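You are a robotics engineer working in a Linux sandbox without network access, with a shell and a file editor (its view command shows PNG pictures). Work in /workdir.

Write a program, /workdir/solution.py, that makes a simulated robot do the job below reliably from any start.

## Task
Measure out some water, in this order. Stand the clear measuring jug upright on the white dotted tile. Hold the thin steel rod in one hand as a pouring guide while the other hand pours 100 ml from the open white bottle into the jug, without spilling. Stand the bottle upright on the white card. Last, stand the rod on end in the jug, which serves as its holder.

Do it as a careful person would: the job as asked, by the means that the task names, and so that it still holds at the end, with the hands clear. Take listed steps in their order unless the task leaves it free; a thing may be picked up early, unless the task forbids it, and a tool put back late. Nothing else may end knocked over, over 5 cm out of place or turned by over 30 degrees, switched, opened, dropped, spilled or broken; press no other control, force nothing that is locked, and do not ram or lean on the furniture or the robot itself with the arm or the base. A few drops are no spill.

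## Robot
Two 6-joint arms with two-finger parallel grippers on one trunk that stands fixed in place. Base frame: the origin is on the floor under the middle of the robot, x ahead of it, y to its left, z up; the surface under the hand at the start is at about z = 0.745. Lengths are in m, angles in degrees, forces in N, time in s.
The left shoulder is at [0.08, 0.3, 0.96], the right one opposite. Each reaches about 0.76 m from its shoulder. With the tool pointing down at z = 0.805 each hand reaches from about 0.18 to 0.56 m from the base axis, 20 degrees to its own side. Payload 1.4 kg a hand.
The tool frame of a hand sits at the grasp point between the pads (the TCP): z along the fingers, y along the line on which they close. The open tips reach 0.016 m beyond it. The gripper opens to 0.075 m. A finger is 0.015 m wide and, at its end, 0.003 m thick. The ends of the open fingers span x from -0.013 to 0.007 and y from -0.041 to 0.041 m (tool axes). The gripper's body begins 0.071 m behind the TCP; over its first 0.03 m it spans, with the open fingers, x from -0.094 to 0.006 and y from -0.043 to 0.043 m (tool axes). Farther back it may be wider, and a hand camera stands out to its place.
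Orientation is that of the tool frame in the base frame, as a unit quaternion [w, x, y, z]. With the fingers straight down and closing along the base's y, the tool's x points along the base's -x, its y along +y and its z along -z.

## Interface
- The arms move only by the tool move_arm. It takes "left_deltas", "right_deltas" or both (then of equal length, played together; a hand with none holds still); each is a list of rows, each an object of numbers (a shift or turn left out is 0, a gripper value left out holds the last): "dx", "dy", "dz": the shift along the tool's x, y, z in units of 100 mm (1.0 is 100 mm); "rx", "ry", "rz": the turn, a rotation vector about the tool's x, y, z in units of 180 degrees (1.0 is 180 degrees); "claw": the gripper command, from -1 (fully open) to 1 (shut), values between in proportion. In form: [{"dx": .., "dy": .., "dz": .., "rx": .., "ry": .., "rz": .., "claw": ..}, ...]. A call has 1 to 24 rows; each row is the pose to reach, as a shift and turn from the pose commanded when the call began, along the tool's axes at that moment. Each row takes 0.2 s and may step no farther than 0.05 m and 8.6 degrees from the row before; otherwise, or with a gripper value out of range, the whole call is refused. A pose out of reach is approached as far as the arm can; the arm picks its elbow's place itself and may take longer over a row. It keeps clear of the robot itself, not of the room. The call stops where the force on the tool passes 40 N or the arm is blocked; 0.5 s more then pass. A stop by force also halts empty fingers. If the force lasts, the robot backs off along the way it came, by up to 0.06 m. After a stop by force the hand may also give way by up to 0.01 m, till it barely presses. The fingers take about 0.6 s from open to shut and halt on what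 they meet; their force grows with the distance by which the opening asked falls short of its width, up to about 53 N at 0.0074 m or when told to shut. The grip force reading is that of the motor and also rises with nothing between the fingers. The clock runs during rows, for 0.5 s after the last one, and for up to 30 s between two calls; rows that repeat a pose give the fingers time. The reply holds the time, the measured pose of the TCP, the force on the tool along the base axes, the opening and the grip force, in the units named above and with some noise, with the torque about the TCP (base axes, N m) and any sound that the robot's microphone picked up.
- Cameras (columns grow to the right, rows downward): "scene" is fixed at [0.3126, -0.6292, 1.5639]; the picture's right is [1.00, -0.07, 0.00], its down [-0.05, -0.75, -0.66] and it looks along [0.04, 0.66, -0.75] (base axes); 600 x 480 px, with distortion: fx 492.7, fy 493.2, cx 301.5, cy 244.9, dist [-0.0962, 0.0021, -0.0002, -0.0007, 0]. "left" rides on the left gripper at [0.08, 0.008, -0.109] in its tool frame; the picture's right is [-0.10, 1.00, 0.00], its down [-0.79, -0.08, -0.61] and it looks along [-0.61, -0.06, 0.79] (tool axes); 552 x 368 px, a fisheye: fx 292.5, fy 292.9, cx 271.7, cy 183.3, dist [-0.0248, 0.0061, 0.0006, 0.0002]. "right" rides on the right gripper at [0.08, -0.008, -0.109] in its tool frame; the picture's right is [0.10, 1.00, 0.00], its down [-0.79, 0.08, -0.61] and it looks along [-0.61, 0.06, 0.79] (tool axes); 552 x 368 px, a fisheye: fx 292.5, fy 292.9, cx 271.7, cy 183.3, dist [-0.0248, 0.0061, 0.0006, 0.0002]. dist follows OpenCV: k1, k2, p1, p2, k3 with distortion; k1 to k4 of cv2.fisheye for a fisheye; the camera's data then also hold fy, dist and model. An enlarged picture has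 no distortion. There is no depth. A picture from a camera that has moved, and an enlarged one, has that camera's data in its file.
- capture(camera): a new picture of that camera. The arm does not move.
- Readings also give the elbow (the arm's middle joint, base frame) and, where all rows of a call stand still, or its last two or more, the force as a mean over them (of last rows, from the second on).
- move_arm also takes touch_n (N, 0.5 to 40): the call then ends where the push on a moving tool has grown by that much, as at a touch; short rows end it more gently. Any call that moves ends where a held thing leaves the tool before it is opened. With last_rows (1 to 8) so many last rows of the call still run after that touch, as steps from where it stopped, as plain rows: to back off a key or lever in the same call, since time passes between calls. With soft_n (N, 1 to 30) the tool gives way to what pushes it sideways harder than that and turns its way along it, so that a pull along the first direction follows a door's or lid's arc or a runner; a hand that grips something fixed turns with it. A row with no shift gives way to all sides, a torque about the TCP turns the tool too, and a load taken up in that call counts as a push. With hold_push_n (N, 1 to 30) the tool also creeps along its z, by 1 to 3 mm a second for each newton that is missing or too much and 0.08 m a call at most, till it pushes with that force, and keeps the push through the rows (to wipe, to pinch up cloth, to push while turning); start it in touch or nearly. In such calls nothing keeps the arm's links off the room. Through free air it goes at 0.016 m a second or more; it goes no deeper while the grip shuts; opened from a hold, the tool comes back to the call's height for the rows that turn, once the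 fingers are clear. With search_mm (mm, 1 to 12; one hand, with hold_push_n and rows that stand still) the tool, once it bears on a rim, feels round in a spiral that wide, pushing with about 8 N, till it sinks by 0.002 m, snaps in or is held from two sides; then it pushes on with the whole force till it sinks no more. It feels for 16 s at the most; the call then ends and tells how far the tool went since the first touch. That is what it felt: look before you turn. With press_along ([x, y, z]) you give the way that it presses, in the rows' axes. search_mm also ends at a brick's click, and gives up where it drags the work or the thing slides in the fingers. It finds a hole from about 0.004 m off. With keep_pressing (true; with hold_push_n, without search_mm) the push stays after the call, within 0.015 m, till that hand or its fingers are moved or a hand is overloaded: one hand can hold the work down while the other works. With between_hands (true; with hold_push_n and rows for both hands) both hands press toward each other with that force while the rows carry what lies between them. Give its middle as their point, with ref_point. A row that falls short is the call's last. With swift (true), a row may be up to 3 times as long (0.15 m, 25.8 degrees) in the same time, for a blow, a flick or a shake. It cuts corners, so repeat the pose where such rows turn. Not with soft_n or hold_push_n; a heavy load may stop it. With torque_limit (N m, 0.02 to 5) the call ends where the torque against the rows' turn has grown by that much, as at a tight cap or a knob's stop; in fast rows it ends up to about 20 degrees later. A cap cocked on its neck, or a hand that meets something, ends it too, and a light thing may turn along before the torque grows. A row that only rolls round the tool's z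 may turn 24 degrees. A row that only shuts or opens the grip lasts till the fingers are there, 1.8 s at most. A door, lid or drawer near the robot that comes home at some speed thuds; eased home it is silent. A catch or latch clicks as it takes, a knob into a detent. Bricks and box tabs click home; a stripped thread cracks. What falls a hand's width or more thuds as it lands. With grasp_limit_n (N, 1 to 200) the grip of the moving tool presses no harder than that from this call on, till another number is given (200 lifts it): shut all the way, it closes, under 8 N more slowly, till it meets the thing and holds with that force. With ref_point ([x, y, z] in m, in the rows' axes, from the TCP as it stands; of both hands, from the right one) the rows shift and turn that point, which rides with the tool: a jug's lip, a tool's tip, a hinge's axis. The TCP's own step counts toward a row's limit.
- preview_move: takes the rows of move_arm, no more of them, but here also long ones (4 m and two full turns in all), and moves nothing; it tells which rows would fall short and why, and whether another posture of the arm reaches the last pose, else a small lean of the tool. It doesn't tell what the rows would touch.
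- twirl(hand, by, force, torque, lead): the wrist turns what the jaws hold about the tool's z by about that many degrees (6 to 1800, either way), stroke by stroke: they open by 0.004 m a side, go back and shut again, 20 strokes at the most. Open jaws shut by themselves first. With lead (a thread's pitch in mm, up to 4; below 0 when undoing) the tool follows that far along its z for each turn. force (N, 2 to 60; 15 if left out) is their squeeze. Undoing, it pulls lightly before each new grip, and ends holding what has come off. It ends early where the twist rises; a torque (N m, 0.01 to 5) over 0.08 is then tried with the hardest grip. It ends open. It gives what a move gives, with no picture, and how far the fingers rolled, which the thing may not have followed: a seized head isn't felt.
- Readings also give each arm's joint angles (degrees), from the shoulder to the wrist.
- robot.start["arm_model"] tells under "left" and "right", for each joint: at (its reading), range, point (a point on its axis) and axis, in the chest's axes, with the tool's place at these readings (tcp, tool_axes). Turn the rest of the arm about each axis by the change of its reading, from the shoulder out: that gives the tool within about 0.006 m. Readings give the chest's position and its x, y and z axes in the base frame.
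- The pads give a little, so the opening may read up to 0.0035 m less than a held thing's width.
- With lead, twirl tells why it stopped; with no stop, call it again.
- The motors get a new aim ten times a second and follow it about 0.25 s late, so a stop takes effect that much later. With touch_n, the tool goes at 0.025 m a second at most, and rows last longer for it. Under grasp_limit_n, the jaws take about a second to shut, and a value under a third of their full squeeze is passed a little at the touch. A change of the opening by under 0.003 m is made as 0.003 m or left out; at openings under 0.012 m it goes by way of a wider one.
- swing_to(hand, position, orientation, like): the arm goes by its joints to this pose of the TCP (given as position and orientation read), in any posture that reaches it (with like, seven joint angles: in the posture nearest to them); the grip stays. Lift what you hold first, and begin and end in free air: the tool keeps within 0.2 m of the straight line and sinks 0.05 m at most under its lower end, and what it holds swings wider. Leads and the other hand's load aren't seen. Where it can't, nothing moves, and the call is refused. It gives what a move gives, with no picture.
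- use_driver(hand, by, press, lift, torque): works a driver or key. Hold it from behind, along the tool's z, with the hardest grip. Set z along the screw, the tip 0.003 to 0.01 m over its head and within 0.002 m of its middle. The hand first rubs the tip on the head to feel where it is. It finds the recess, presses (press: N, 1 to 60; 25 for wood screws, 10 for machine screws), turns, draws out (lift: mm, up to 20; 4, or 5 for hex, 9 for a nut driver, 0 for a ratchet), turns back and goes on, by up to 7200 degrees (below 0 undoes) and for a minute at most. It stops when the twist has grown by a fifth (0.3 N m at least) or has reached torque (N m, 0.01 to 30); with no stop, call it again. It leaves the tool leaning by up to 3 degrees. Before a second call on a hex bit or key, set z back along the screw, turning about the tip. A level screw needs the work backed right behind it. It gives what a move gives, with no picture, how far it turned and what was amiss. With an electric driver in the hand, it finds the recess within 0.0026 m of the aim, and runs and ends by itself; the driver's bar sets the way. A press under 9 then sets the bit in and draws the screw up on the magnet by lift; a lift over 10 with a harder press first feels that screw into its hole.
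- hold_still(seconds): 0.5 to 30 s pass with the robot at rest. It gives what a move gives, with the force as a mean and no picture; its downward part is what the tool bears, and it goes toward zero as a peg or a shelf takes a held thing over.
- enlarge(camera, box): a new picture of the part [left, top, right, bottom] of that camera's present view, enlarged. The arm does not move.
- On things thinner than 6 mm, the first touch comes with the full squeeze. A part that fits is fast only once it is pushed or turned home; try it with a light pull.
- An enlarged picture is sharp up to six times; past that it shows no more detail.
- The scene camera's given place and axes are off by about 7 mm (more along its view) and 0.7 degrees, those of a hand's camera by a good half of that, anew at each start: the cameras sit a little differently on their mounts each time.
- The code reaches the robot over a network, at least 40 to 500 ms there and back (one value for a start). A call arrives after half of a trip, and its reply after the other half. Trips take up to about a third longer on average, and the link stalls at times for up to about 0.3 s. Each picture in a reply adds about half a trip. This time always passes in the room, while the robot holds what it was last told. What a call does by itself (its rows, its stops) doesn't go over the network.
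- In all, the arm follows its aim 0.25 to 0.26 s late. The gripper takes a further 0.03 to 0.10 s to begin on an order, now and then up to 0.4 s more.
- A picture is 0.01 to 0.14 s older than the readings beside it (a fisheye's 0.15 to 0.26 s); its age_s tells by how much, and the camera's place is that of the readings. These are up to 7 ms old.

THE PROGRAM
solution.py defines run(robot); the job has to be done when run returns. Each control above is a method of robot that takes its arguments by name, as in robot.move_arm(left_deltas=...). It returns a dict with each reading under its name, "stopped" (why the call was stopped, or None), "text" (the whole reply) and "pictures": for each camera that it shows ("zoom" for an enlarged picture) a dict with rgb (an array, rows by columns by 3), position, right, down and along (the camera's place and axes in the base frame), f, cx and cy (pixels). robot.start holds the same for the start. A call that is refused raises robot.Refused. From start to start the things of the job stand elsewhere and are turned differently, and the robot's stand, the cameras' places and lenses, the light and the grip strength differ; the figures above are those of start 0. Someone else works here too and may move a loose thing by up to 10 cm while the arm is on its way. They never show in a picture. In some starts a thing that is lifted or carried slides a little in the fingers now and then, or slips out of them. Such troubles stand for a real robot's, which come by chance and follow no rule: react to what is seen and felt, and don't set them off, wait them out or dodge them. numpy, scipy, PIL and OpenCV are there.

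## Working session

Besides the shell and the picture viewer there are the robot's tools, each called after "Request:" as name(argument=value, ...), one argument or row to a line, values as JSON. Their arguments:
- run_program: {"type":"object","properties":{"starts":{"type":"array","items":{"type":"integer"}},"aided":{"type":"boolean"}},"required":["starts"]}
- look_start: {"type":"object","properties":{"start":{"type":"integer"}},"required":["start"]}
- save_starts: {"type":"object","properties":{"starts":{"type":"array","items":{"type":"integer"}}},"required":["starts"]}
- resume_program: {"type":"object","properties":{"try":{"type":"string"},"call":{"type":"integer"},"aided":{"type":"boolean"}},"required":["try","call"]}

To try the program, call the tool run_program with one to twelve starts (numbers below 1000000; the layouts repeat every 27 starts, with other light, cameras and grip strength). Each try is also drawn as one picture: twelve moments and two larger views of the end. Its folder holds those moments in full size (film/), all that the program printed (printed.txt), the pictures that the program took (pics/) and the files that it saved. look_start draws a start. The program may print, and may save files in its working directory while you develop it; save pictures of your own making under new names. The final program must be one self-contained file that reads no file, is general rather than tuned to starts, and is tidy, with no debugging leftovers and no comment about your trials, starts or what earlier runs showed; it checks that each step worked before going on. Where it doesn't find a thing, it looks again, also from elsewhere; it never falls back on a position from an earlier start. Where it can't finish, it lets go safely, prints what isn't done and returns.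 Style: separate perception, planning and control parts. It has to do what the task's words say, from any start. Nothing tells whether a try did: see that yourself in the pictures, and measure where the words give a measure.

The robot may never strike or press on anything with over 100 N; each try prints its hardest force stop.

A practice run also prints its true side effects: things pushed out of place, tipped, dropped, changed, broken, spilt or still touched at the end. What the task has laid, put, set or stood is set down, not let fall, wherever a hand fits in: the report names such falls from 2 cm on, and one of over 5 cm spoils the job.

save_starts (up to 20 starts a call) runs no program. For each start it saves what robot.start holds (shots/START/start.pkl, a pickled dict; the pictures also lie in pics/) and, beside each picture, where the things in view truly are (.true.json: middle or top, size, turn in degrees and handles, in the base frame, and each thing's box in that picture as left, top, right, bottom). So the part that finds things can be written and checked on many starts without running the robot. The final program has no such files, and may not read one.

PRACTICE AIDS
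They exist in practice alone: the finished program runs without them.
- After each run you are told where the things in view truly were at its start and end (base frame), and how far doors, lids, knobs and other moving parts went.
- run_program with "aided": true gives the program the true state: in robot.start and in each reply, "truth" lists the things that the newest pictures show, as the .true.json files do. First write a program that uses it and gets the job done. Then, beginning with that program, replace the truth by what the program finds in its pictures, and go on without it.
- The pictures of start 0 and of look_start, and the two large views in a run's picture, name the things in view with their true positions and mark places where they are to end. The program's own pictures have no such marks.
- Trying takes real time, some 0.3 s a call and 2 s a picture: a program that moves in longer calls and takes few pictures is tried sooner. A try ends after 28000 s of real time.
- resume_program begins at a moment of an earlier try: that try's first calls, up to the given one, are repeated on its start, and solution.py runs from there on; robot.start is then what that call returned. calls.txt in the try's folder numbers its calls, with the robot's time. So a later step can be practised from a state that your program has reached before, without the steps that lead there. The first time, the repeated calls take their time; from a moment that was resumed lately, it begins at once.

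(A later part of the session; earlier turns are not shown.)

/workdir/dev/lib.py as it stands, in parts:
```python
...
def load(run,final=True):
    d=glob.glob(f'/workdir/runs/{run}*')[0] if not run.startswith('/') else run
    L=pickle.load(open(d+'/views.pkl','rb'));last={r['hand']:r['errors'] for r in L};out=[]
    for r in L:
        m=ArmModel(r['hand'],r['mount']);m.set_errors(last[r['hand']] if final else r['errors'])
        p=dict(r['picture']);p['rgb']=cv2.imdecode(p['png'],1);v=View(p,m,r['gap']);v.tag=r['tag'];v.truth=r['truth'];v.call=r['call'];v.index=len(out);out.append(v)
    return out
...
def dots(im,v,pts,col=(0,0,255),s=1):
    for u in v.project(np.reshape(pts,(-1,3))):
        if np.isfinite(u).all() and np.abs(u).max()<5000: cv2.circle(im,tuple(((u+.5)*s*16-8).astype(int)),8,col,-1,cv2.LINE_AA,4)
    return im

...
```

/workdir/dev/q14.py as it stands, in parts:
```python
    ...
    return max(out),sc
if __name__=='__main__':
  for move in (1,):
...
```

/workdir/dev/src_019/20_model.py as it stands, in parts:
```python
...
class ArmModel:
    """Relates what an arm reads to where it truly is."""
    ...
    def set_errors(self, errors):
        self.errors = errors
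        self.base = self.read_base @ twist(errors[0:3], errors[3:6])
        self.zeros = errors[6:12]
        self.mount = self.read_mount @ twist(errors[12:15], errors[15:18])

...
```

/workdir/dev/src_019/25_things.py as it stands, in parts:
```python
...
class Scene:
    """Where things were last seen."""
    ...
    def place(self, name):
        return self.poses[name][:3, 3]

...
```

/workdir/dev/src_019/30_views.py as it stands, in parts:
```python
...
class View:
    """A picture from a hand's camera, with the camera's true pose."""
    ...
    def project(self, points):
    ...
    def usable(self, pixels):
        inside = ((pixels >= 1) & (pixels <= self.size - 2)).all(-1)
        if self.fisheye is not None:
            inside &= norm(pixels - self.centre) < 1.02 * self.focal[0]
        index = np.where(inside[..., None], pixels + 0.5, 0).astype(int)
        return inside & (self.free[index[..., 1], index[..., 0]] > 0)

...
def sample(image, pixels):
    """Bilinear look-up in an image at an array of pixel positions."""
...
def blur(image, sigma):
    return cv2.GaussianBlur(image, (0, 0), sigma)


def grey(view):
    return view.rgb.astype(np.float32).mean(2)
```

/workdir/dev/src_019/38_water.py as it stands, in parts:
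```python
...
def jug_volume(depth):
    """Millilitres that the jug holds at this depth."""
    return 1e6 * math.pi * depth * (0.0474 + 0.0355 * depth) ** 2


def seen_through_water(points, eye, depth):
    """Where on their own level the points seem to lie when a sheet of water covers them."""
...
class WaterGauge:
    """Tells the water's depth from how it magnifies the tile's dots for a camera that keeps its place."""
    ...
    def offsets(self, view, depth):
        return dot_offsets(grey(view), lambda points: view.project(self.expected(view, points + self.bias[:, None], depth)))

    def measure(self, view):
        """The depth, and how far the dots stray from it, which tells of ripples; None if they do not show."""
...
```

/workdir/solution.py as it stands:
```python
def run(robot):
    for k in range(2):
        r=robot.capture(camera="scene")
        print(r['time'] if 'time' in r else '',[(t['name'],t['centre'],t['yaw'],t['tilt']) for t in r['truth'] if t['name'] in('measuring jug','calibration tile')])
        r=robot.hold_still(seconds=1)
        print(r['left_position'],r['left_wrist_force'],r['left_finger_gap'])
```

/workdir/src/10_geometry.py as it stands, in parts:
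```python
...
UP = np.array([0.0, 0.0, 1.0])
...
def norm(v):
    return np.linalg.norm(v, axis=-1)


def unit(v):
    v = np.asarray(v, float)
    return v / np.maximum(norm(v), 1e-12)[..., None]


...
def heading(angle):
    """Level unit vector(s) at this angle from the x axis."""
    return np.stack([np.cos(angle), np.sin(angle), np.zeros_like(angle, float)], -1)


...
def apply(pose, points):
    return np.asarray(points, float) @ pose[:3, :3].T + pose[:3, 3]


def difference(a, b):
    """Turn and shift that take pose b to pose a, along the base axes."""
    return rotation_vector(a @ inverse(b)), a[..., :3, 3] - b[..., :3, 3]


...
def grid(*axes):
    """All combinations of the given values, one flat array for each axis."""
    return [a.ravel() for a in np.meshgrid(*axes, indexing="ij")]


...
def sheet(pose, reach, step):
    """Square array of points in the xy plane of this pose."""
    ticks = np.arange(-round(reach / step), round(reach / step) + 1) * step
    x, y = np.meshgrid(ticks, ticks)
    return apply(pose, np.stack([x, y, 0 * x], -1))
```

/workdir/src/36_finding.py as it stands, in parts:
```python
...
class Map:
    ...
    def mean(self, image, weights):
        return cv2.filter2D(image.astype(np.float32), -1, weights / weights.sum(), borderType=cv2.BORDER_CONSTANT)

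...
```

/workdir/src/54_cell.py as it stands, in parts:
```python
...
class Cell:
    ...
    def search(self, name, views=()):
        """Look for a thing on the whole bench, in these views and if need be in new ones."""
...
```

```bash
cd /workdir && sed -n 60,108p src/32_tile.py; cat src/30_views.py; grep -l -i "topple\|tip over\|empty" runs/01*/solution.py | head; for r in 013_start2 013_start3 013_start6; do tail -4 runs/$r/printed.txt | cut -c1-200; done
```

```text
    dark = 1 - light / np.maximum(light[:, rim] @ np.linalg.pinv(plane[rim]).T @ plane.T, 1)
    depth = np.percentile(dark, 93, axis=1, keepdims=True)
    weight = np.clip(dark / np.maximum(depth, 1e-3), 0.25, 0.75) - 0.25 + 1e-9
    offsets = weight @ window / weight.sum(1, keepdims=True)
    inside = norm(window - offsets[:, None]) < DOT_RADIUS
    is_round = np.abs(2 * weight - inside).sum(1) < 0.5 * inside.sum(1)
    return offsets, np.where(is_round, depth[:, 0], 0)


def pose_from_dots(view, dots, pixels):
    flat = view.normalised(pixels)
    _, spin, way = cv2.solvePnP(dots, flat, np.eye(3), None, flags=cv2.SOLVEPNP_IPPE)
    spin, way = cv2.solvePnPRefineLM(dots, flat, np.eye(3), None, spin, way)
    return view.pose @ twist(spin.ravel(), way.ravel())


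def find_dots(view, near):
    """Pose of the tile's dots, up to a half turn, or None."""
    spots = dark_spots(view, near)
    dots = dot_lattice(spots) if len(spots) >= 30 else None
    if dots is None:
        return None
    pose, image = pose_from_dots(view, TILE_DOTS, view.project(dots)), grey(view)
    for slack in (0.001, 0.0004, 0.00025):
        offsets, depth = dot_offsets(image, lambda points: view.project(apply(pose, points)))
        pixels = view.project(apply(pose, TILE_DOTS + offsets))
        good = (depth > 0.05) & (norm(offsets) < slack) & view.usable(pixels)
        if good.sum() < 28:
            return None
        pose = pose_from_dots(view, TILE_DOTS[good], pixels[good])
    return pose


def lettering_evidence(view, dots):
    """Positive if the tile reaches farther beyond its dots on the side of TILE_MIDDLE than on the other."""
    strips = np.array([[(x, y, 0) for x in np.linspace(-0.04, 0.04, 17)] for y in (-0.055, 0.055)])
    light = np.median(sample(grey(view), view.project(apply(dots, strips))), 1)
    return math.log((light[0] + 1) / (light[1] + 1))


def tile_from_dots(dots, views, before=None):
    """Pose of the tile's top, given that of its dots up to a half turn, and perhaps where it was before."""
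    dots = shift([*dots[:2, 3], TILE_TOP]) @ turn(Z, yaw_of(dots))
    evidence = sum(np.clip(lettering_evidence(view, dots), -0.5, 0.5) for view in views)
    if before is not None and norm(apply(before, -TILE_MIDDLE) - dots[:3, 3]) < 0.006:
        evidence += 2 * before[:3, 0] @ dots[:3, 0]
    return dots @ turn(Z, 0.0 if evidence > 0 else math.pi) @ shift(TILE_MIDDLE)


# ======================================================================================
# Perception: pictures
# ======================================================================================

def gripper_outlines(gap):
    """Convex pieces of the gripper that its own camera sees, in the tool frame."""
    pieces = [[(x, y, z) for x in (-0.094, 0.006) for y in (-0.047, 0.047) for z in (-0.1, -0.069)]]
    for side in (-1, 1):
        shape = [(0.006, 0, 0.016), (-0.008, 0, 0.016), (0.006, 0.005, 0.016), (0.006, 0.011, -0.012),
                 (0.006, 0.027, -0.048), (0.006, 0.028, -0.07), (0.006, -0.001, -0.07), (-0.05, -0.001, -0.04)]
        pieces.append([(x, side * (gap / 2 + y), z) for x, y, z in shape])
    return [np.array(piece) for piece in pieces]


class View:
    """A picture from a hand's camera, with the camera's true pose."""

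    def __init__(self, picture, model, gap):
        self.rgb = picture["rgb"]
        self.size = np.array(self.rgb.shape[1::-1])
        self.focal = np.array([picture["f"], picture.get("fy", picture["f"])])
        self.centre = np.array([picture["cx"], picture["cy"]])
        self.fisheye = np.array(picture["dist"], float) if picture.get("model") == "fisheye" else None
        self.model, self.gap, self.fields = model, gap, {}
        self.read_tool = camera_pose(picture) @ inverse(model.read_mount)
        self.locate()

    def locate(self):
        self.tool = self.model.tool(self.model.true_joints(self.read_tool))
        self.pose = self.tool @ self.model.mount
        self.eye = self.pose[:3, 3]
        self.free = np.ones(self.rgb.shape[:2], np.uint8)
        for piece in gripper_outlines(self.gap):
            self.hide(apply(self.tool, piece), 0.002)

    def hide(self, points, margin=0.0):
        """Mark the convex outline of these points as not to be used."""
        pixels = self.project(points)
        if np.isfinite(pixels).all():
            outline = cv2.convexHull(np.clip(pixels, -5000, 5000).astype(np.int32))
            width = round(2 * margin * self.focal[0] / norm(points.mean(0) - self.eye))
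            cv2.fillConvexPoly(self.free, outline, 0)
            cv2.polylines(self.free, [outline], True, 0, max(1, min(width, 100)))

    def project(self, points):
        local = (np.asarray(points, float) - self.eye) @ self.pose[:3, :3]
        if self.fisheye is None:
            scale = 1 / np.where(local[..., 2] > 0.005, local[..., 2], np.nan)
        else:
            off_axis = norm(local[..., :2]) + 1e-12
            angle = np.arctan2(off_axis, local[..., 2])
            scale = angle * np.polyval([*self.fisheye[::-1], 1], np.minimum(angle, 1.6) ** 2) / off_axis
        return self.centre + self.focal * local[..., :2] * scale[..., None]

    def normalised(self, pixels):
        flat = (np.asarray(pixels, float).reshape(-1, 2) - self.centre) / self.focal
        if self.fisheye is None:
            return flat
        return cv2.fisheye.undistortPoints(flat[:, None], np.eye(3), self.fisheye)[:, 0]

    def rays(self, pixels):
        flat = self.normalised(pixels)
        return unit(np.c_[flat, np.ones(len(flat))] @ self.pose[:3, :3].T)

    def on_level(self, pixels, height):
        rays = self.rays(pixels)
        return self.eye + rays * ((height - self.eye[2]) / rays[:, 2:])

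    def usable(self, pixels):
        inside = ((pixels >= 1) & (pixels <= self.size - 2)).all(-1)
        if self.fisheye is not None:
            inside &= norm(pixels - self.centre) < 1.02 * self.focal[0]
        index = np.where(inside[..., None], pixels + 0.5, 0).astype(int)
        return inside & (self.free[index[..., 1], index[..., 0]] > 0)

    def box_round(self, points):
        """Square part of this picture that holds the points, as far as they are in it."""
        pixels = np.clip(self.project(points), 0, self.size)
        low, high = np.nanmin(pixels, 0), np.nanmax(pixels, 0)
        side = int(np.clip((high - low).max(), self.size[0] / 6, self.size[1]))
        corner = np.clip((low + high - side) / 2, 0, self.size - side).astype(int)
        return [int(v) for v in (*corner, *(corner + side))]


def camera_pose(picture):
    pose = shift(picture["position"])
    pose[:3, :3] = Rotation.from_matrix(np.array([picture["right"], picture["down"], picture["along"]]).T).as_matrix()
    return pose


def sample(image, pixels):
    """Bilinear look-up in an image at an array of pixel positions."""
    flat = np.nan_to_num(pixels, nan=-1.0).astype(np.float32).reshape(-1, 2)
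    count = len(flat)
    flat = np.pad(flat, ((0, -count % 1024), (0, 0))).reshape(-1, 1024, 2)
    values = cv2.remap(image, flat, None, cv2.INTER_LINEAR, borderMode=cv2.BORDER_REPLICATE)
    return values.reshape((-1,) + image.shape[2:])[:count].reshape(pixels.shape[:-1] + image.shape[2:])


def blur(image, sigma):
    return cv2.GaussianBlur(image, (0, 0), sigma)


def grey(view):
    return view.rgb.astype(np.float32).mean(2)


runs/010_start0/solution.py
runs/011_start0/solution.py
runs/012_start100/solution.py
runs/012_start101/solution.py
runs/012_start102/solution.py
runs/012_start103/solution.py
runs/012_start104/solution.py
runs/012_start105/solution.py
runs/013_start2/solution.py
runs/013_start3/solution.py
[398 t675 v162] in hand rod 0.49 change [-4.7  0.2 10.7] [-0.3 -1.5  0. ] err [  8.  -7. -23.] yaw 115/112 tilt 25.8/98
[405 t684 v165] in hand rod 0.58 change [-32.6  -2.9   5.4] [  2.1 -12.   -0. ] err [ 19.   8. -35.] yaw 158/115 tilt 18.6/98
[411 t696 v165] grip left (0.024,) 0.0241 0.1 [0.4, -0.5, 1.9]
real time 879 cpu 54 calls 426 pictures 173
    raise Trouble(f"the {name} is no longer where it was")
<run_path>.Trouble: the jug is no longer where it was

real time 240 cpu 35 calls 183 pictures 89
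[385 t520 v162] in hand rod 0.45 change [-1.5  0.9  4.5] [-0.3 -0.5  0. ] err [  6.  -4. -13.] yaw 130/128 tilt 33.7/63
[390 t531 v164] in hand rod 0.42 change [-13.3   2.1  11. ] [-0.2 -5.1  0. ] err [  1. -15. -23.] yaw 107/122 tilt 26.3/116
[398 t543 v164] grip left (0.024,) 0.0239 0.0 [-1.9, 2.2, 2.2]
real time 761 cpu 56 calls 411 pictures 171
```

```bash
cd /workdir && grep -n -i -B3 -A18 "topple\|tip over\|def empty" runs/013_start2/solution.py | head -80; cat exp/e7.py exp/e8.py | head -70
```

```text
def _dose(self,pour,gauge,wide,tilt):
    print('gauge dots',gauge.usable.sum());vol=0;n=0
    while vol<97 and tilt<rad(97) and n<30:
        new=tilt_to_pour(tilt,35 if vol<3 else np.clip(.6*(100-vol),4,35));self.tip(pour,tilt,new);tilt=new
        for k in range(4):
            n+=1;self.link.wait(1.5 if k==0 else 3);m=self.read_gauge(gauge,wide);B=self.right.pose@self.right.in_hand
            if m is None: print('no dots');continue
            last=vol;vol=jug_volume(m[0]);gauge.depth=m[0];print(f'  t {_REC["t"]:.1f} tilt {np.degrees(tilt):.2f} is {np.degrees(tilt_of(B)):.2f} holds {bottle_holds(tilt_of(B)):.0f} depth {m[0]*1e3:.2f} vol {vol:.1f} stray {m[1]*1e3:.3f} n {m[3]} slide',(m[2][2:]*1e3).round(2),'view',len(_REC['views'])-1)
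            if abs(vol-last)<3 or vol>97: break
    self.left.look();self.tip(pour,tilt,tilt-rad(8));self.link.wait(4);m=self.read_gauge(gauge,wide);print('final',m and jug_volume(m[0]))
    self.tip(pour,tilt-rad(8),0.)
Job.dose=_dose


def run(robot):
    job=Job(robot);job.lift_off();job.scene.bench_edge=0.39;arm=job.right
    _c=robot.move_arm
    def mv(**k):
        r=_c(**k);t=[l for l in r['text'].split('\n') if not l.startswith(('left_','right_','chest','time','stops so'))]
        print('   ',[k for k in r if not k.startswith(('left_','right_','chest'))] if not hasattr(mv,'x') else '',t,r['right_joint angles']);mv.x=1;return r
    class R:
        Refused=robot.Refused
        def __getattr__(s,n): return mv if n=='move_arm' else getattr(robot,n)
    job.link.robot=R()
    home=arm.joints
    for goal in ([50,-29,135,66,34,-2],[50,-29,145,76,34,-2],[0,-20,150,60,0,0],[0,-30,160,70,0,0],[60,-10,135,56,20,0],[75,-42,134,15,48,32]):
        print('goal',goal)
        try:
            arm.travel([rad(goal)]);print('  dev',[x.round(3) for x in difference(arm.command,arm.read_pose())])
            if norm(difference(arm.command,arm.read_pose())[1])>.03: arm.start_afresh()
            arm.travel([home]);print('  back dev',[x.round(3) for x in difference(arm.command,arm.read_pose())])
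            if norm(difference(arm.command,arm.read_pose())[1])>.03:
                arm.start_afresh();arm.glide(raised(arm.aim,.03));arm.start_afresh();arm.travel([home]);print('  back2 dev',[x.round(3) for x in difference(arm.command,arm.read_pose())]);arm.start_afresh()
        except Trouble as t: print(t)
```

```bash
cd /workdir/dev && cat > q29.py <<'E'
from lib import *
import re
for run in sys.argv[1:]:
    d='/workdir/runs/'+run
    L=pickle.load(open(d+'/views.pkl','rb'))
    ls=[l for l in open(d+'/printed.txt') if 'level tilt' in l or 'gauge usable' in l]
    idx=[int(re.search(r'v(\d+)\]',l).group(1)) for l in ls]
    def view(i):
        r=L[i];m=ArmModel(r['hand'],r['mount']);m.set_errors(r['errors']);p=dict(r['picture']);p['rgb']=cv2.imdecode(p['png'],1);return View(p,m,r['gap'])
    v0=view(idx[0]);sc=Scene(L[idx[0]]['edge'],L[idx[0]]['scene'])
    g=WaterGauge(v0,sc.dots(),sc['jug'],0.0)
    ray=unit(sc.place('tile')-v0.eye)
    print('==',run,'dist',norm(sc.place('tile')-v0.eye).round(3),'obliq',np.degrees(np.arccos(-ray[2])).round(),'usable',g.usable.sum())
    for i,l in zip(idx[1:],ls[1:]):
        v=view(i);vol=float(l.split(' ml')[0].split()[-1]);g.depth=vol/7400
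        m=g.measure(v)
        if m is None: print(i,'none');continue
        off,c=g.offsets(v,m[0]);good=g.usable&(c>.1)
        s,w=difference(v.pose,v0.pose)
        print(i,l.split('tilt')[1][:5],f'{jug_volume(m[0]):6.1f}','n',good.sum(),'shift',(np.median(off[good],0)[:2]*1e3).round(2),'cam moved',(w*1e3).round(1),'along',(w@ray*1e3).round(2),np.degrees(s).round(2))
E
python3 q29.py 020_start48 020_start39 020_start29
```

```text
== 020_start48 dist 0.343 obliq 26.0 usable 33
139  65.8   -0.8 n 33 shift [ 0.   -0.01] cam moved [-0.  -0.1  0.3] along -0.23 [-0.03 -0.03 -0.  ]
140  71.5    3.6 n 33 shift [ 0.17 -0.3 ] cam moved [0.1 0.1 0.8] along -0.78 [-0.06 -0.08 -0.01]
141  75.0    1.9 n 33 shift [ 0.14 -0.3 ] cam moved [0.1 0.  1. ] along -0.92 [-0.08 -0.1  -0.01]
142  77.3    1.2 n 33 shift [ 0.15 -0.42] cam moved [0.2 0.  1.2] along -1.1 [-0.1  -0.12 -0.01]
143  79.4   -2.3 n 33 shift [ 0.32 -0.5 ] cam moved [0.2 0.1 1.2] along -1.15 [-0.11 -0.12  0.01]
144  81.2   -3.7 n 33 shift [ 0.34 -0.51] cam moved [0.2 0.1 1.3] along -1.24 [-0.13 -0.13  0.01]
145  83.1   -4.3 n 33 shift [ 0.3 -0.5] cam moved [0.2 0.  1.4] along -1.29 [-0.14 -0.14  0.01]
146  84.9   -3.5 n 33 shift [ 0.29 -0.54] cam moved [0.2 0.  1.6] along -1.47 [-0.15 -0.16  0.01]
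158  86.8   43.5 n 30 shift [ 0.46 -0.76] cam moved [0.1 0.1 2.3] along -2.15 [-0.21 -0.23  0.01]
170  88.5   54.2 n 30 shift [ 0.52 -0.94] cam moved [0.1 0.1 2.8] along -2.61 [-0.25 -0.26  0.02]
182  89.9   96.1 n 30 shift [ 0.42 -0.78] cam moved [-0.1  0.   3.3] along -3.01 [-0.3  -0.27  0.04]
194  89.9   95.1 n 30 shift [ 0.42 -0.77] cam moved [-0.2  0.   3.5] along -3.18 [-0.31 -0.28  0.05]
== 020_start39 dist 0.361 obliq 16.0 usable 21
108  65.8    0.1 n 21 shift [-0.05 -0.04] cam moved [-0.1 -0.   0.1] along -0.09 [-0.01 -0.01 -0.01]
109  71.5   -1.7 n 21 shift [-0.07 -0.  ] cam moved [-0.1 -0.   0.2] along -0.19 [-0.02 -0.02 -0.01]
110  75.0   -2.8 n 21 shift [-0.05  0.05] cam moved [-0.2 -0.   0.2] along -0.17 [-0.   -0.   -0.01]
111  77.3   -3.8 n 21 shift [-0.1  0.1] cam moved [-0.3  0.1  0.2] along -0.18 [ 0.03  0.03 -0.02]
112  79.3   -2.0 n 21 shift [-0.08  0.1 ] cam moved [-0.4  0.1  0.3] along -0.26 [ 0.04  0.04 -0.02]
113  81.2   -2.0 n 21 shift [-0.16  0.12] cam moved [-0.5  0.2  0.3] along -0.27 [ 0.06  0.06 -0.02]
114  83.1   -2.7 n 21 shift [-0.21  0.25] cam moved [-0.5  0.3  0.4] along -0.38 [ 0.09  0.1  -0.  ]
115  84.9   -4.3 n 21 shift [-0.33  0.35] cam moved [-0.5  0.4  0.4] along -0.4 [ 0.11  0.11 -0.01]
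127  86.8   34.4 n 15 shift [-0.88  0.57] cam moved [-0.7  0.6  0.6] along -0.7 [ 0.15  0.21 -0.01]
137  88.7   58.8 n 16 shift [-0.64  0.54] cam moved [-0.7  0.6  1.4] along -1.39 [ 0.07  0.14 -0.  ]
147  89.9   70.8 n 15 shift [-0.67  0.54] cam moved [-0.7  0.5  1.6] along -1.57 [ 0.03  0.1  -0.01]
153  90.8   92.4 n 15 shift [-0.65  0.26] cam moved [-0.8  0.4  1.8] along -1.73 [ 0.03  0.07 -0.02]
157  87.8   91.3 n 15 shift [-0.63  0.24] cam moved [-0.8  0.3  1.9] along -1.81 [ 0.01  0.05 -0.02]
161  88.0   93.9 n 15 shift [-0.63  0.2 ] cam moved [-0.8  0.3  2. ] along -1.91 [ 0.    0.03 -0.01]
165  88.2   94.5 n 15 shift [-0.63  0.26] cam moved [-0.7  0.3  2.1] along -2.02 [-0.01  0.01 -0.01]
169  88.4   94.5 n 15 shift [-0.62  0.22] cam moved [-0.7  0.3  2.1] along -2.02 [-0.02 -0.   -0.01]
173  88.6   96.8 n 15 shift [-0.65  0.19] cam moved [-0.7  0.3  2.2] along -2.12 [-0.03 -0.02 -0.01]
177  88.6   95.6 n 15 shift [-0.65  0.17] cam moved [-0.7  0.3  2.2] along -2.12 [-0.03 -0.03 -0.01]
== 020_start29 dist 0.353 obliq 16.0 usable 25
116  65.8   -0.1 n 25 shift [0.05 0.04] cam moved [-0.   0.  -0.1] along 0.1 [ 0.01  0.02 -0.01]
117  71.6   -0.9 n 25 shift [-0.01  0.03] cam moved [-0.1  0.  -0.2] along 0.17 [ 0.01  0.04 -0.01]
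118  75.0    0.9 n 25 shift [0.02 0.08] cam moved [-0.1  0.  -0.2] along 0.18 [ 0.02  0.05 -0.02]
119  77.3    0.3 n 25 shift [0.04 0.12] cam moved [-0.1  0.  -0.3] along 0.28 [ 0.02  0.06 -0.03]
120  79.4    1.6 n 25 shift [0.08 0.13] cam moved [-0.1  0.  -0.3] along 0.28 [ 0.03  0.07 -0.03]
121  81.2    0.8 n 25 shift [0.09 0.17] cam moved [-0.1  0.  -0.4] along 0.38 [ 0.03  0.08 -0.04]
122  83.1    1.5 n 25 shift [0.05 0.16] cam moved [-0.2  0.  -0.4] along 0.35 [ 0.03  0.09 -0.04]
123  84.9    2.3 n 22 shift [0.02 0.18] cam moved [-0.2  0.  -0.5] along 0.45 [ 0.03  0.1  -0.05]
131  86.8   25.8 n 25 shift [0.06 0.3 ] cam moved [-0.3  0.1 -0.9] along 0.8 [ 0.03  0.13 -0.09]
139  88.7   62.8 n 25 shift [0.11 0.39] cam moved [-0.3  0.1 -1. ] along 0.9 [ 0.03  0.15 -0.11]
145  90.0   79.4 n 25 shift [0.18 0.37] cam moved [-0.3 -0.  -1.1] along 1.01 [ 0.02  0.16 -0.13]
149  87.0   88.3 n 25 shift [0.21 0.41] cam moved [-0.3 -0.  -1.1] along 1.01 [ 0.01  0.16 -0.14]
153  87.4   93.6 n 25 shift [0.12 0.38] cam moved [-0.4 -0.  -1.1] along 0.99 [ 0.01  0.17 -0.15]
157  87.7   95.4 n 25 shift [0.13 0.42] cam moved [-0.4 -0.  -1.1] along 0.99 [ 0.01  0.17 -0.16]
161  87.9   96.1 n 25 shift [0.15 0.43] cam moved [-0.4 -0.  -1.2] along 1.09 [-0.    0.17 -0.17]
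165  88.1  101.3 n 25 shift [0.01 0.48] cam moved [-0.5  0.1 -1.1] along 0.95 [-0.    0.17 -0.19]
169  88.1  101.5 n 25 shift [0.01 0.51] cam moved [-0.5  0.1 -1.1] along 0.95 [-0.    0.17 -0.19]
```

```bash
cd /workdir/dev && python3 - <<'E'
import json,glob
f=glob.glob('/workdir/shots/0/**/*scene*.true.json',recursive=True)[0]
for t in json.load(open(f)) if isinstance(json.load(open(f)),list) else json.load(open(f)).values():
    print(t if 'tile' in str(t)[:80] else '',end='')
E
cat > q30.py <<'E'
from lib import *
import re
def dosing(run):
    d='/workdir/runs/'+run
    L=pickle.load(open(d+'/views.pkl','rb'))
    ls=[l for l in open(d+'/printed.txt') if 'level tilt' in l or 'gauge usable' in l]
    if len(ls)<3: return None
    idx=[int(re.search(r'v(\d+)\]',l).group(1)) for l in ls]
    last=max(k for k,l in enumerate(ls) if 'gauge usable' in l);ls,idx=ls[last:],idx[last:]
    def view(i):
        r=L[i];m=ArmModel(r['hand'],r['mount']);m.set_errors(r['errors']);p=dict(r['picture']);p['rgb']=cv2.imdecode(p['png'],1);v=View(p,m,r['gap']);v.index=i;v.t=r['t'];return v
    return Scene(L[idx[0]]['edge'],L[idx[0]]['scene']),[view(i) for i in range(idx[0],idx[-1]+1)],idx,ls
if __name__=='__main__':
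    ims=[]
    for d in sorted(glob.glob('/workdir/runs/0[12]*')):
        run=os.path.basename(d)
        if not os.path.exists(d+'/views.pkl'): continue
        try: D=dosing(run)
        except Exception as e: print(run,e);continue
        if D is None: continue
        sc,V,idx,ls=D;print(run,len(V))
        P=sheet(sc['tile'],0.075,0.0005)
        im=sample(V[-1].rgb,V[-1].project(P))[:,:,::-1].copy();cv2.putText(im,run,(4,14),0,.5,(0,255,255));ims.append(im)
    while len(ims)%5: ims.append(0*ims[0])
    cv2.imwrite('a.png',np.vstack([np.hstack(ims[k:k+5]) for k in range(0,len(ims),5)]))
E
python3 q30.py
```

```text
014_start0 60
014_start1 119
014_start15 111
014_start21 55
014_start4 57
014_start8 64
019_start30 79
019_start32 79
019_start38 76
020_start29 55
020_start34 37
020_start36 88
020_start39 71
020_start41 67
020_start45 69
020_start48 57
```

View /workdir/dev/a.png

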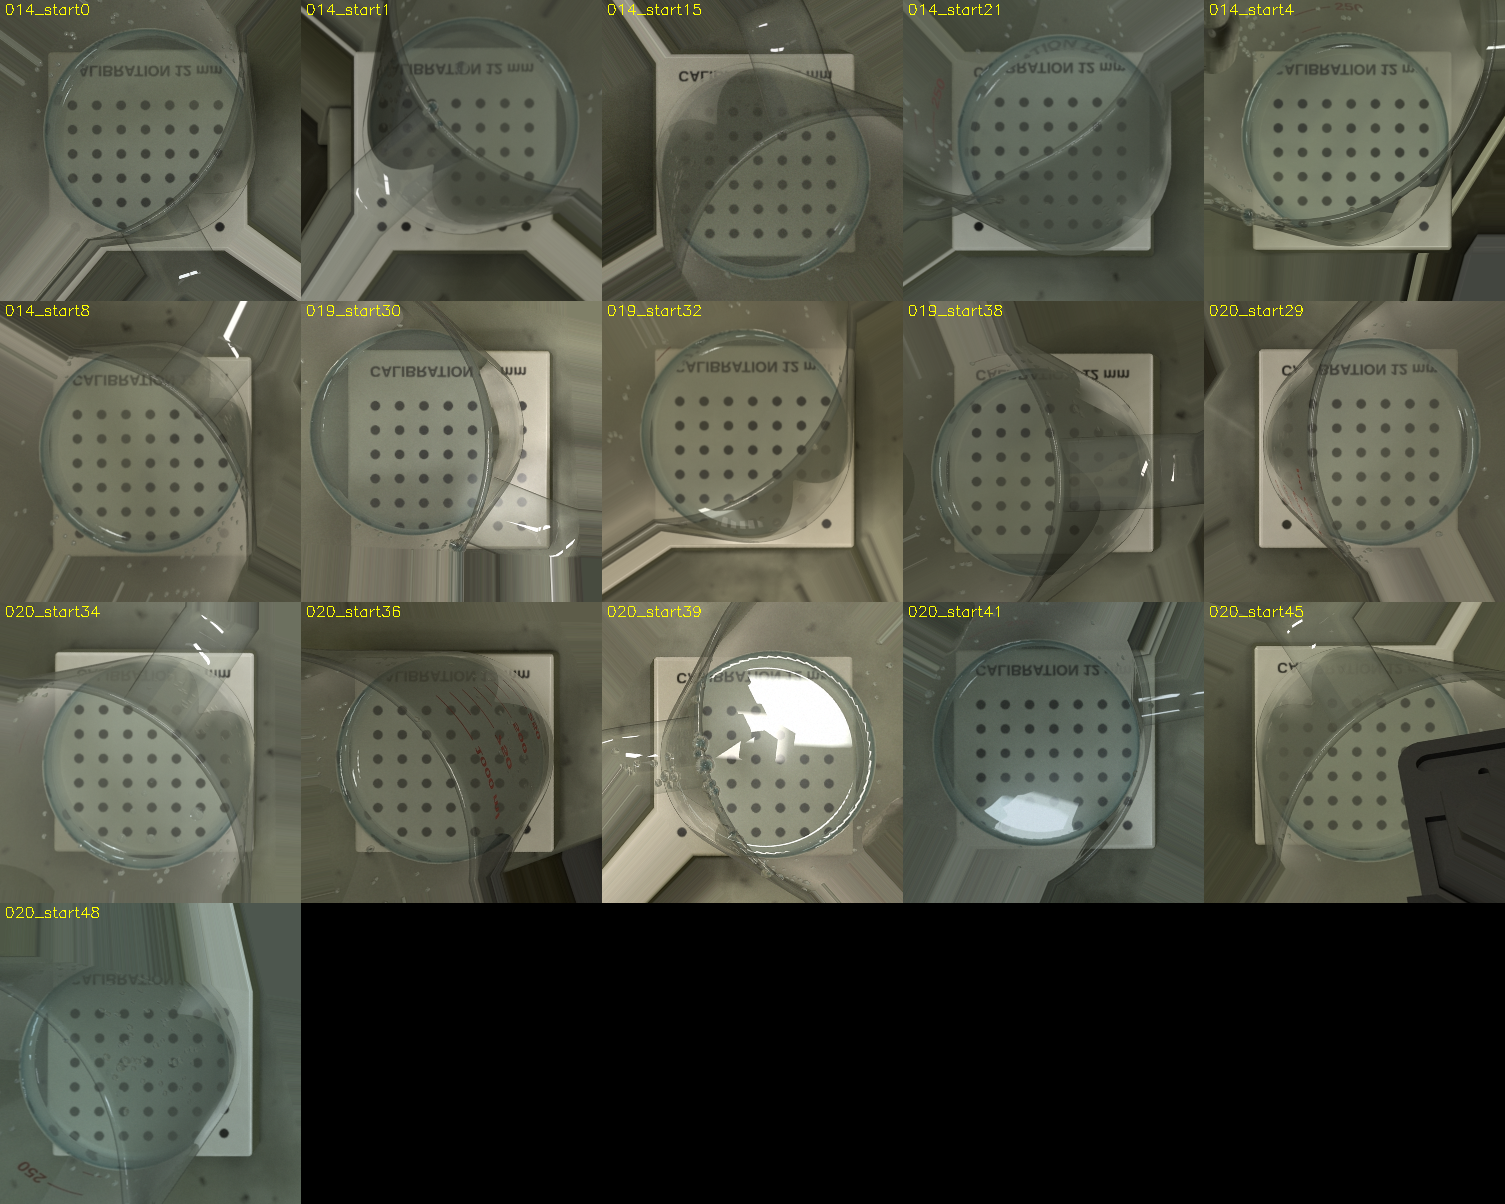

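```bash
cd /workdir/dev && grep -n "def sheet" -A8 ../src/10_geometry.py; grep -n "def ring" -A5 ../src/10_geometry.py; python3 - <<'E'
import pickle
L=pickle.load(open('/workdir/runs/020_start29/views.pkl','rb'))
print(L[60]['truth']['calibration tile'])
E
cp -r ../src src_020
cat > gauge2.py <<'E'
TILE_HALF = 0.0495

def tile_border():
    """Points across short pieces of the tile's border, in the frame of the dots: (piece, across, along, 3); and the ways across."""
    side, place = grid(rad([0, 90, 180, 270]), np.arange(-0.045, 0.046, 0.005))
    across, along = np.meshgrid(np.linspace(-0.0018, 0.0018, 25), np.linspace(-0.0024, 0.0024, 17), indexing="ij")
    outward = heading(side)
    points = (TILE_HALF + across[..., None]) * outward[:, None, None] + (place[:, None, None] + along)[..., None] * np.cross(UP, outward)[:, None, None]
    return points + TILE_MIDDLE, outward


def creep_modes(points):
    """How points on the tile seem to move as the camera turns, comes closer or shifts."""
    return np.stack(np.broadcast_arrays(np.cross(UP, points) / TILE_HALF, points / TILE_HALF, *np.eye(3)[:2]), -1)


class Gauge2:
    def __init__(self, view, dots, jug, depth):
        self.dots, self.bias, self.creep = dots, np.zeros_like(TILE_DOTS), np.zeros(4)
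        self.depth = self.first_depth = depth
        for _ in range(3):
            offsets, contrast = self.dot_offsets(view, depth)
            self.bias = self.bias + offsets

        def from_axis(points):
            places = apply(dots, points)
            entry = places + (view.eye - places) * 0.02 / (view.eye[2] - TILE_TOP)
            return norm((np.array([places, entry]) - jug[:3, 3])[..., :2])

        def in_view(points):
            return view.usable(view.project(apply(dots, points)))

        self.usable = (from_axis(TILE_DOTS).max(0) < 0.0425) & (contrast > 0.1) & (norm(offsets) < 0.0001) & in_view(TILE_DOTS)
        border, outward = tile_border()
        dry = ((from_axis(border).min(0) > JUG_FOOT + 0.003) & in_view(border)).all((1, 2))
        self.border, self.outward = border[dry], outward[dry]
        self.profiles = self.border_profiles(view)

    def expected(self, view, points, depth):
        return seen_through_water(apply(self.dots, points + creep_modes(points) @ self.creep), view.eye, depth)

    def dot_offsets(self, view, depth):
        return dot_offsets(grey(view), lambda points: view.project(self.expected(view, points + self.bias[:, None], depth)))

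    def border_profiles(self, view):
        return sample(blur(grey(view), 0.8), view.project(self.expected(view, self.border, 0.0))).mean(2)

    def border_offsets(self, view):
        """How far outward of where it is expected each piece of the border lies, and how uncertain that is."""
        now, first = self.border_profiles(view), self.profiles
        slope = np.gradient((now + first) / 2, 0.00015, axis=1)
        terms = np.stack(np.broadcast_arrays(-slope, first, 1.0, np.arange(25.0)), -1)
        solver = np.linalg.pinv(terms)
        values = (solver @ (now - first)[..., None])
        rest = (now - first) - (terms @ values)[..., 0]
        return values[:, 0, 0], 2.5*np.hypot(rest.std(1), 0.1) * norm(solver[:, 0])

    def measure(self, view, use=True, lateral=True):
        depth = self.depth
        creep=self.creep.copy()
        for _ in range(6):
            offsets, contrast = self.dot_offsets(view, depth)
            good = self.usable & (contrast > 0.1)
            if good.sum() < 8:
                self.creep=creep
                return None
            per_depth = (self.expected(view, TILE_DOTS, depth + 0.001) - self.expected(view, TILE_DOTS, depth)) / 0.001
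            dot_rows = np.dstack([per_depth @ self.dots[:3, :3], creep_modes(TILE_DOTS)])[good, :2]
            shifts, doubts = self.border_offsets(view)
            border_rows = np.c_[0 * shifts, (self.outward[:, None] @ creep_modes(self.border[:, 12, 8]))[:, 0]]
            rows = np.vstack([dot_rows.reshape(-1, 5), border_rows, np.eye(5)[1:]])
            seen = np.r_[offsets[good, :2].ravel(), shifts, -self.creep]
            doubts = np.r_[np.full(2 * good.sum(), 0.00002), np.hypot(doubts, 0.00001), 0.0003, SC, 0.001, 0.001]
            weight = 1 / doubts
            for _ in range(8):
                values = np.linalg.lstsq(rows * weight[:, None], seen * weight, rcond=None)[0]
                stray = seen - rows @ values
                weight = 1 / np.hypot(doubts, stray*0.7)
            depth = float(np.clip(depth + values[0], -0.003, 0.05))
            self.creep = self.creep + values[1:]
        self.depth = depth
        n=2*good.sum()
        self.dbg=(np.sort(doubts[n:-4])[:40:8]*1e3, np.median(np.abs(stray[n:-4][np.argsort(doubts[n:-4])[:10]]))*1e3, np.sqrt(np.linalg.inv((rows*weight[:,None]).T@(rows*weight[:,None]))[0,0])*7400)
        return depth, np.median(norm(stray[:n].reshape(-1,2)))
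SC=0.00004
E
cat > q31.py <<'E'
from q30 import *
exec(open('gauge2.py').read())
for run in sys.argv[1:]:
    sc,V,idx,ls=dosing(run)
    g=WaterGauge(V[0],sc.dots(),sc['jug'],0.0);h=Gauge2(V[0],sc.dots(),sc['jug'],0.0)
    print('==',run,g.usable.sum(),len(h.border))
    for v in V[1:]:
        a,b=g.measure(v),h.measure(v)
        if v.index in idx or v.index+1 in idx:
            f=lambda m:'  none      ' if m is None else f'{jug_volume(m[0]):6.1f}/{m[1]*1e3:.3f}'
            print(v.index,f(a),f(b),(h.creep*1e3).round(3),h.dbg[0].round(3),h.dbg[1].round(3),h.dbg[2].round(2))
E
python3 q31.py 020_start29 020_start48
```

```text
111:def sheet(pose, reach, step):
112-    """Square array of points in the xy plane of this pose."""
113-    ticks = np.arange(-round(reach / step), round(reach / step) + 1) * step
114-    x, y = np.meshgrid(ticks, ticks)
115-    return apply(pose, np.stack([x, y, 0 * x], -1))
116-
117-
107:def ring(centre, radius, count=24):
108-    return np.asarray(centre, float) + radius * heading(np.arange(count) * 2 * math.pi / count)
109-
110-
111-def sheet(pose, reach, step):
112-    """Square array of points in the xy plane of this pose."""
{'name': 'calibration tile', 'centre': [0.419, -0.056, 0.753], 'size': [0.1, 0.1, 0.016], 'yaw': -33.0, 'tilt': 0, 'foot_top_z': [0.745, 0.761], 'call': 125}
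== 020_start29 25 23
116   -0.1/0.006   -0.1/0.005 [ 0.004 -0.     0.045  0.036] [0.011 0.013 0.028] 0.005 1.1
117   -0.9/0.005    0.0/0.005 [ 0.006 -0.005 -0.019  0.032] [0.013 0.016 0.035] 0.005 1.25
118    0.9/0.006   -0.1/0.006 [0.013 0.006 0.025 0.08 ] [0.011 0.022 0.045] 0.007 1.36
119    0.3/0.005   -0.3/0.005 [0.016 0.004 0.047 0.115] [0.012 0.025 0.044] 0.001 1.42
120    1.6/0.007    0.0/0.005 [0.016 0.012 0.092 0.133] [0.012 0.033 0.044] 0.009 1.55
121    0.8/0.008   -0.8/0.006 [0.02  0.014 0.104 0.17 ] [0.013 0.033 0.044] 0.01 1.7
122    1.5/0.006   -1.0/0.006 [0.023 0.023 0.064 0.155] [0.018 0.033 0.043] 0.007 1.73
123    2.3/0.030   -4.2/0.030 [0.015 0.046 0.09  0.175] [0.019 0.042 0.049] 0.009 2.1
130   24.9/0.011   26.4/0.010 [0.025 0.001 0.012 0.279] [0.023 0.042 0.057] 0.009 1.95
131   25.9/0.008   26.3/0.007 [0.028 0.003 0.051 0.295] [0.023 0.041 0.054] 0.004 1.95
138   62.7/0.008   61.8/0.007 [0.035 0.016 0.1   0.395] [0.024 0.042 0.056] 0.006 1.92
139   62.8/0.009   63.0/0.009 [0.032 0.005 0.094 0.386] [0.025 0.041 0.054] 0.004 1.91
144   79.4/0.008   80.3/0.008 [0.036 0.002 0.163 0.367] [0.026 0.042 0.06 ] 0.006 1.98
145   79.5/0.008   79.8/0.007 [0.041 0.007 0.167 0.367] [0.026 0.043 0.059] 0.01 1.99
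148   87.8/0.008   87.2/0.007 [0.043 0.01  0.191 0.392] [0.023 0.042 0.054] 0.006 1.74
149   88.3/0.010   87.3/0.008 [0.042 0.012 0.201 0.397] [0.027 0.046 0.053] 0.005 1.94
152   93.3/0.009   92.3/0.008 [0.044 0.013 0.205 0.441] [0.023 0.043 0.056] 0.006 1.95
153   93.6/0.008   93.1/0.007 [0.047 0.008 0.113 0.37 ] [0.022 0.044 0.053] 0.005 1.91
156   94.6/0.008   94.3/0.008 [0.049 0.01  0.145 0.406] [0.026 0.043 0.057] 0.005 1.94
157   95.5/0.007   94.0/0.007 [0.05  0.014 0.142 0.412] [0.028 0.043 0.055] 0.005 1.95
160   96.6/0.009   97.1/0.009 [0.049 0.005 0.134 0.414] [0.025 0.042 0.056] 0.006 1.92
161   96.1/0.009   97.4/0.009 [0.05  0.    0.122 0.42 ] [0.021 0.04  0.051] 0.012 1.84
164   99.9/0.008  100.6/0.006 [ 0.053 -0.     0.135  0.435] [0.026 0.041 0.054] 0.007 1.89
165  101.3/0.011  101.1/0.007 [0.036 0.008 0.003 0.465] [0.026 0.043 0.051] 0.01 1.86
168  101.5/0.008  100.3/0.008 [0.038 0.016 0.02  0.488] [0.029 0.043 0.053] 0.008 2.01
169  101.5/0.008  100.2/0.007 [0.039 0.016 0.014 0.505] [0.028 0.043 0.056] 0.006 1.93
== 020_start48 33 12
139   -0.8/0.009    0.2/0.009 [ 0.001 -0.007  0.021 -0.019] [0.01  0.153] 0.006 0.91
140    3.6/0.012    0.9/0.012 [-0.011  0.02   0.123 -0.272] [0.01  0.261] 0.004 0.94
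141    1.9/0.009    0.7/0.010 [-0.012  0.01   0.121 -0.286] [0.01  0.164] 0.007 0.95
142    1.3/0.011    0.7/0.011 [-0.005  0.006  0.146 -0.422] [0.01  0.151] 0.007 0.96
143   -2.3/0.010    0.2/0.013 [ 0.014 -0.016  0.363 -0.52 ] [0.011 0.205] 0.005 0.94
144   -3.7/0.012    0.5/0.013 [ 0.014 -0.026  0.412 -0.555] [0.01  0.121] 0.008 0.96
145   -4.3/0.010   -0.4/0.011 [ 0.018 -0.023  0.364 -0.54 ] [0.011 0.193] 0.005 0.92
146   -3.5/0.011    0.7/0.012 [ 0.02  -0.026  0.369 -0.579] [0.011 0.213] 0.007 0.98
157   47.7/0.025   55.8/0.026 [ 0.028 -0.045  0.452 -0.828] [0.011 0.219] 0.007 1.14
158   43.5/0.029   56.4/0.028 [ 0.017 -0.076  0.695 -0.893] [0.012 0.287] 0.005 1.09
169   51.8/0.029   61.5/0.029 [ 0.027 -0.056  0.72  -1.044] [0.012 0.315] 0.01 1.18
170   54.1/0.029   61.7/0.027 [ 0.028 -0.041  0.662 -1.028] [0.012 0.357] 0.009 1.15
181   94.9/0.063   97.9/0.039 [ 0.038 -0.017  0.487 -0.822] [0.011 0.227] 0.006 1.11
182   96.2/0.054   98.5/0.035 [ 0.041 -0.017  0.464 -0.804] [0.012 0.27 ] 0.01 1.12
193   96.0/0.049   97.1/0.043 [ 0.042 -0.003  0.467 -0.794] [0.012 0.179] 0.008 1.1
194   95.1/0.053   97.2/0.041 [ 0.043 -0.004  0.463 -0.803] [0.012 0.238] 0.006 1.11
```

```bash
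cd /workdir/dev && cat > q32.py <<'E'
from q30 import *
exec(open('gauge2.py').read())
import pickle
runs=['014_start0','014_start1','014_start15','014_start21','014_start4','014_start8','019_start30','019_start32','019_start38','020_start29','020_start34','020_start36','020_start39','020_start41','020_start45','020_start48']
for run in runs:
    sc,V,idx,ls=dosing(run)
    g=WaterGauge(V[0],sc.dots(),sc['jug'],0.0);h=Gauge2(V[0],sc.dots(),sc['jug'],0.0)
    A,B=[],[]
    for v in V[1:]:
        if v.fisheye is not None: continue
        a,b=g.measure(v),h.measure(v)
        A.append((jug_volume(a[0]),a[1]) if a else (np.nan,1));B.append((jug_volume(b[0]),b[1]) if b else (np.nan,1))
    A,B=np.array(A),np.array(B)
    n=np.argmax((B[:,1]>3e-5)|(np.abs(B[:,0])>8))
    print(run,'border',len(h.border),f'{h.dbg[2]:.1f}','pre',n,'old',A[:n,0][-3:].round(1),'new',B[:n,0][-3:].round(1),'| end old',A[-4:,0].round(1),'new',B[-4:,0].round(1),'logged',ls[-1].split(' ml')[0].split()[-1],'creep',(h.creep*1e3).round(2))
E
python3 q32.py
```

```text
014_start0 border 19 1.2 pre 5 old [2.1 2.8 0.6] new [1.9 0.8 3.1] | end old [103.9 103.  102.6 102.9] new [108.2 107.3 108.2 105.6] logged 100.5 creep [-0.1  -0.   -0.63  1.14]
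014_start1 border 29 1.0 pre 10 old [-7.  -6.2 -1.6] new [4.5 4.5 4.8] | end old [104.4 104.6 106.8 104.4] new [119.  119.3 118.3 118.9] logged 106.2 creep [ 0.1  -0.09  0.49  0.51]
014_start15 border 24 2.3 pre 4 old [-1.  -1.6  2. ] new [3.9 2.9 4. ] | end old [104.3 104.4 104.5 103.3] new [111.2 116.5 110.8 112.2] logged 104.3 creep [ 0.09 -0.06 -0.65  0.45]
014_start21 border 15 1.4 pre 8 old [-3.9 -4.3 -4.4] new [-0.  -0.6 -0.7] | end old [111.7 110.6 110.3 110.6] new [116.7 115.6 116.4 114.7] logged 110.7 creep [ 0.08 -0.03  0.67 -0.78]
014_start4 border 18 0.9 pre 9 old [6.  6.7 5.8] new [1.1 1.6 2. ] | end old [102.6 104.  103.  102.3] new [102.1 101.5 102.2 100.6] logged 97.1 creep [ 0.07  0.01 -0.29 -0.3 ]
014_start8 border 15 5.7 pre 6 old [-1.   1.  -0.6] new [-3.9 -1.9 -8. ] | end old [ 98.7 100.4 100.9 100.4] new [ 97.3 101.7 102.4 101.2] logged 101.0 creep [ 0.1  -0.01 -0.71 -0.59]
019_start30 border 32 0.9 pre 9 old [-0.2 -0.7 -1.2] new [-4.1 -4.  -6.4] | end old [96.6 96.6 95.6 95.8] new [96.  96.3 95.7 95.6] logged 97.2 creep [0.02 0.02 0.05 0.11]
019_start32 border 23 3.0 pre 8 old [-1.7 -0.6 -1.5] new [-0.3 -1.3 -1.3] | end old [96.1 95.5 95.9 95.4] new [92.8 94.2 93.8 94.9] logged 96.9 creep [-0.04  0.    0.13 -0.01]
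019_start38 border 25 0.5 pre 9 old [-2.  -3.3 -4.1] new [0.1 0.6 0.6] | end old [96.9 95.6 95.3 95.9] new [105.  104.6 104.4 104.8] logged 99.4 creep [-0.06 -0.05  0.3   0.74]
020_start29 border 23 1.9 pre 8 old [0.8 1.5 2.3] new [-0.8 -1.  -4.2] | end old [101.9 101.5 101.5 101.5] new [100.2  99.9 100.3 100.2] logged 99.9 creep [0.04 0.02 0.01 0.5 ]
020_start34 border 24 0.9 pre 8 old [1.  1.9 0.5] new [ 1.  -0.8 -0.5] | end old [100.7 101.   99.9 100.8] new [93.8 93.9 93.9 94.4] logged 99.9 creep [ 0.05  0.04 -0.87  0.04]
020_start36 border 22 0.7 pre 8 old [-1.5 -2.1  0. ] new [-0.3  0.4 -0.5] | end old [96.4 95.7 96.9 95.7] new [96.3 96.1 96.3 96.1] logged 97.4 creep [-0.05 -0.02  0.18  0.42]
020_start39 border 18 1.1 pre 8 old [-2.  -2.7 -4.3] new [-0.3 -0.7 -0.2] | end old [97.1 94.7 95.4 95.7] new [ 99.7 101.2 100.9  99.5] logged 98.0 creep [ 0.07 -0.01 -0.67  0.15]
020_start41 border 28 2.4 pre 8 old [-2.  -1.1  0.3] new [ 1.4 -0.6  2.5] | end old [97.9 99.9 97.4 96.6] new [105.5 106.1 106.  105.8] logged 99.3 creep [ 0.06 -0.04  0.18 -0.15]
020_start45 border 19 1.0 pre 9 old [-0.3  1.6  0.6] new [2.1 0.9 1.1] | end old [101.1 100.1  98.7 100.4] new [106.4 105.4 105.8 105.7] logged 100.1 creep [-0.06 -0.01  0.33 -0.87]
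020_start48 border 12 1.1 pre 8 old [-3.7 -4.3 -3.5] new [ 0.5 -0.4  0.7] | end old [94.1 94.6 96.  95.1] new [97.  97.5 97.1 97.2] logged 99.4 creep [ 0.04 -0.    0.46 -0.8 ]
```

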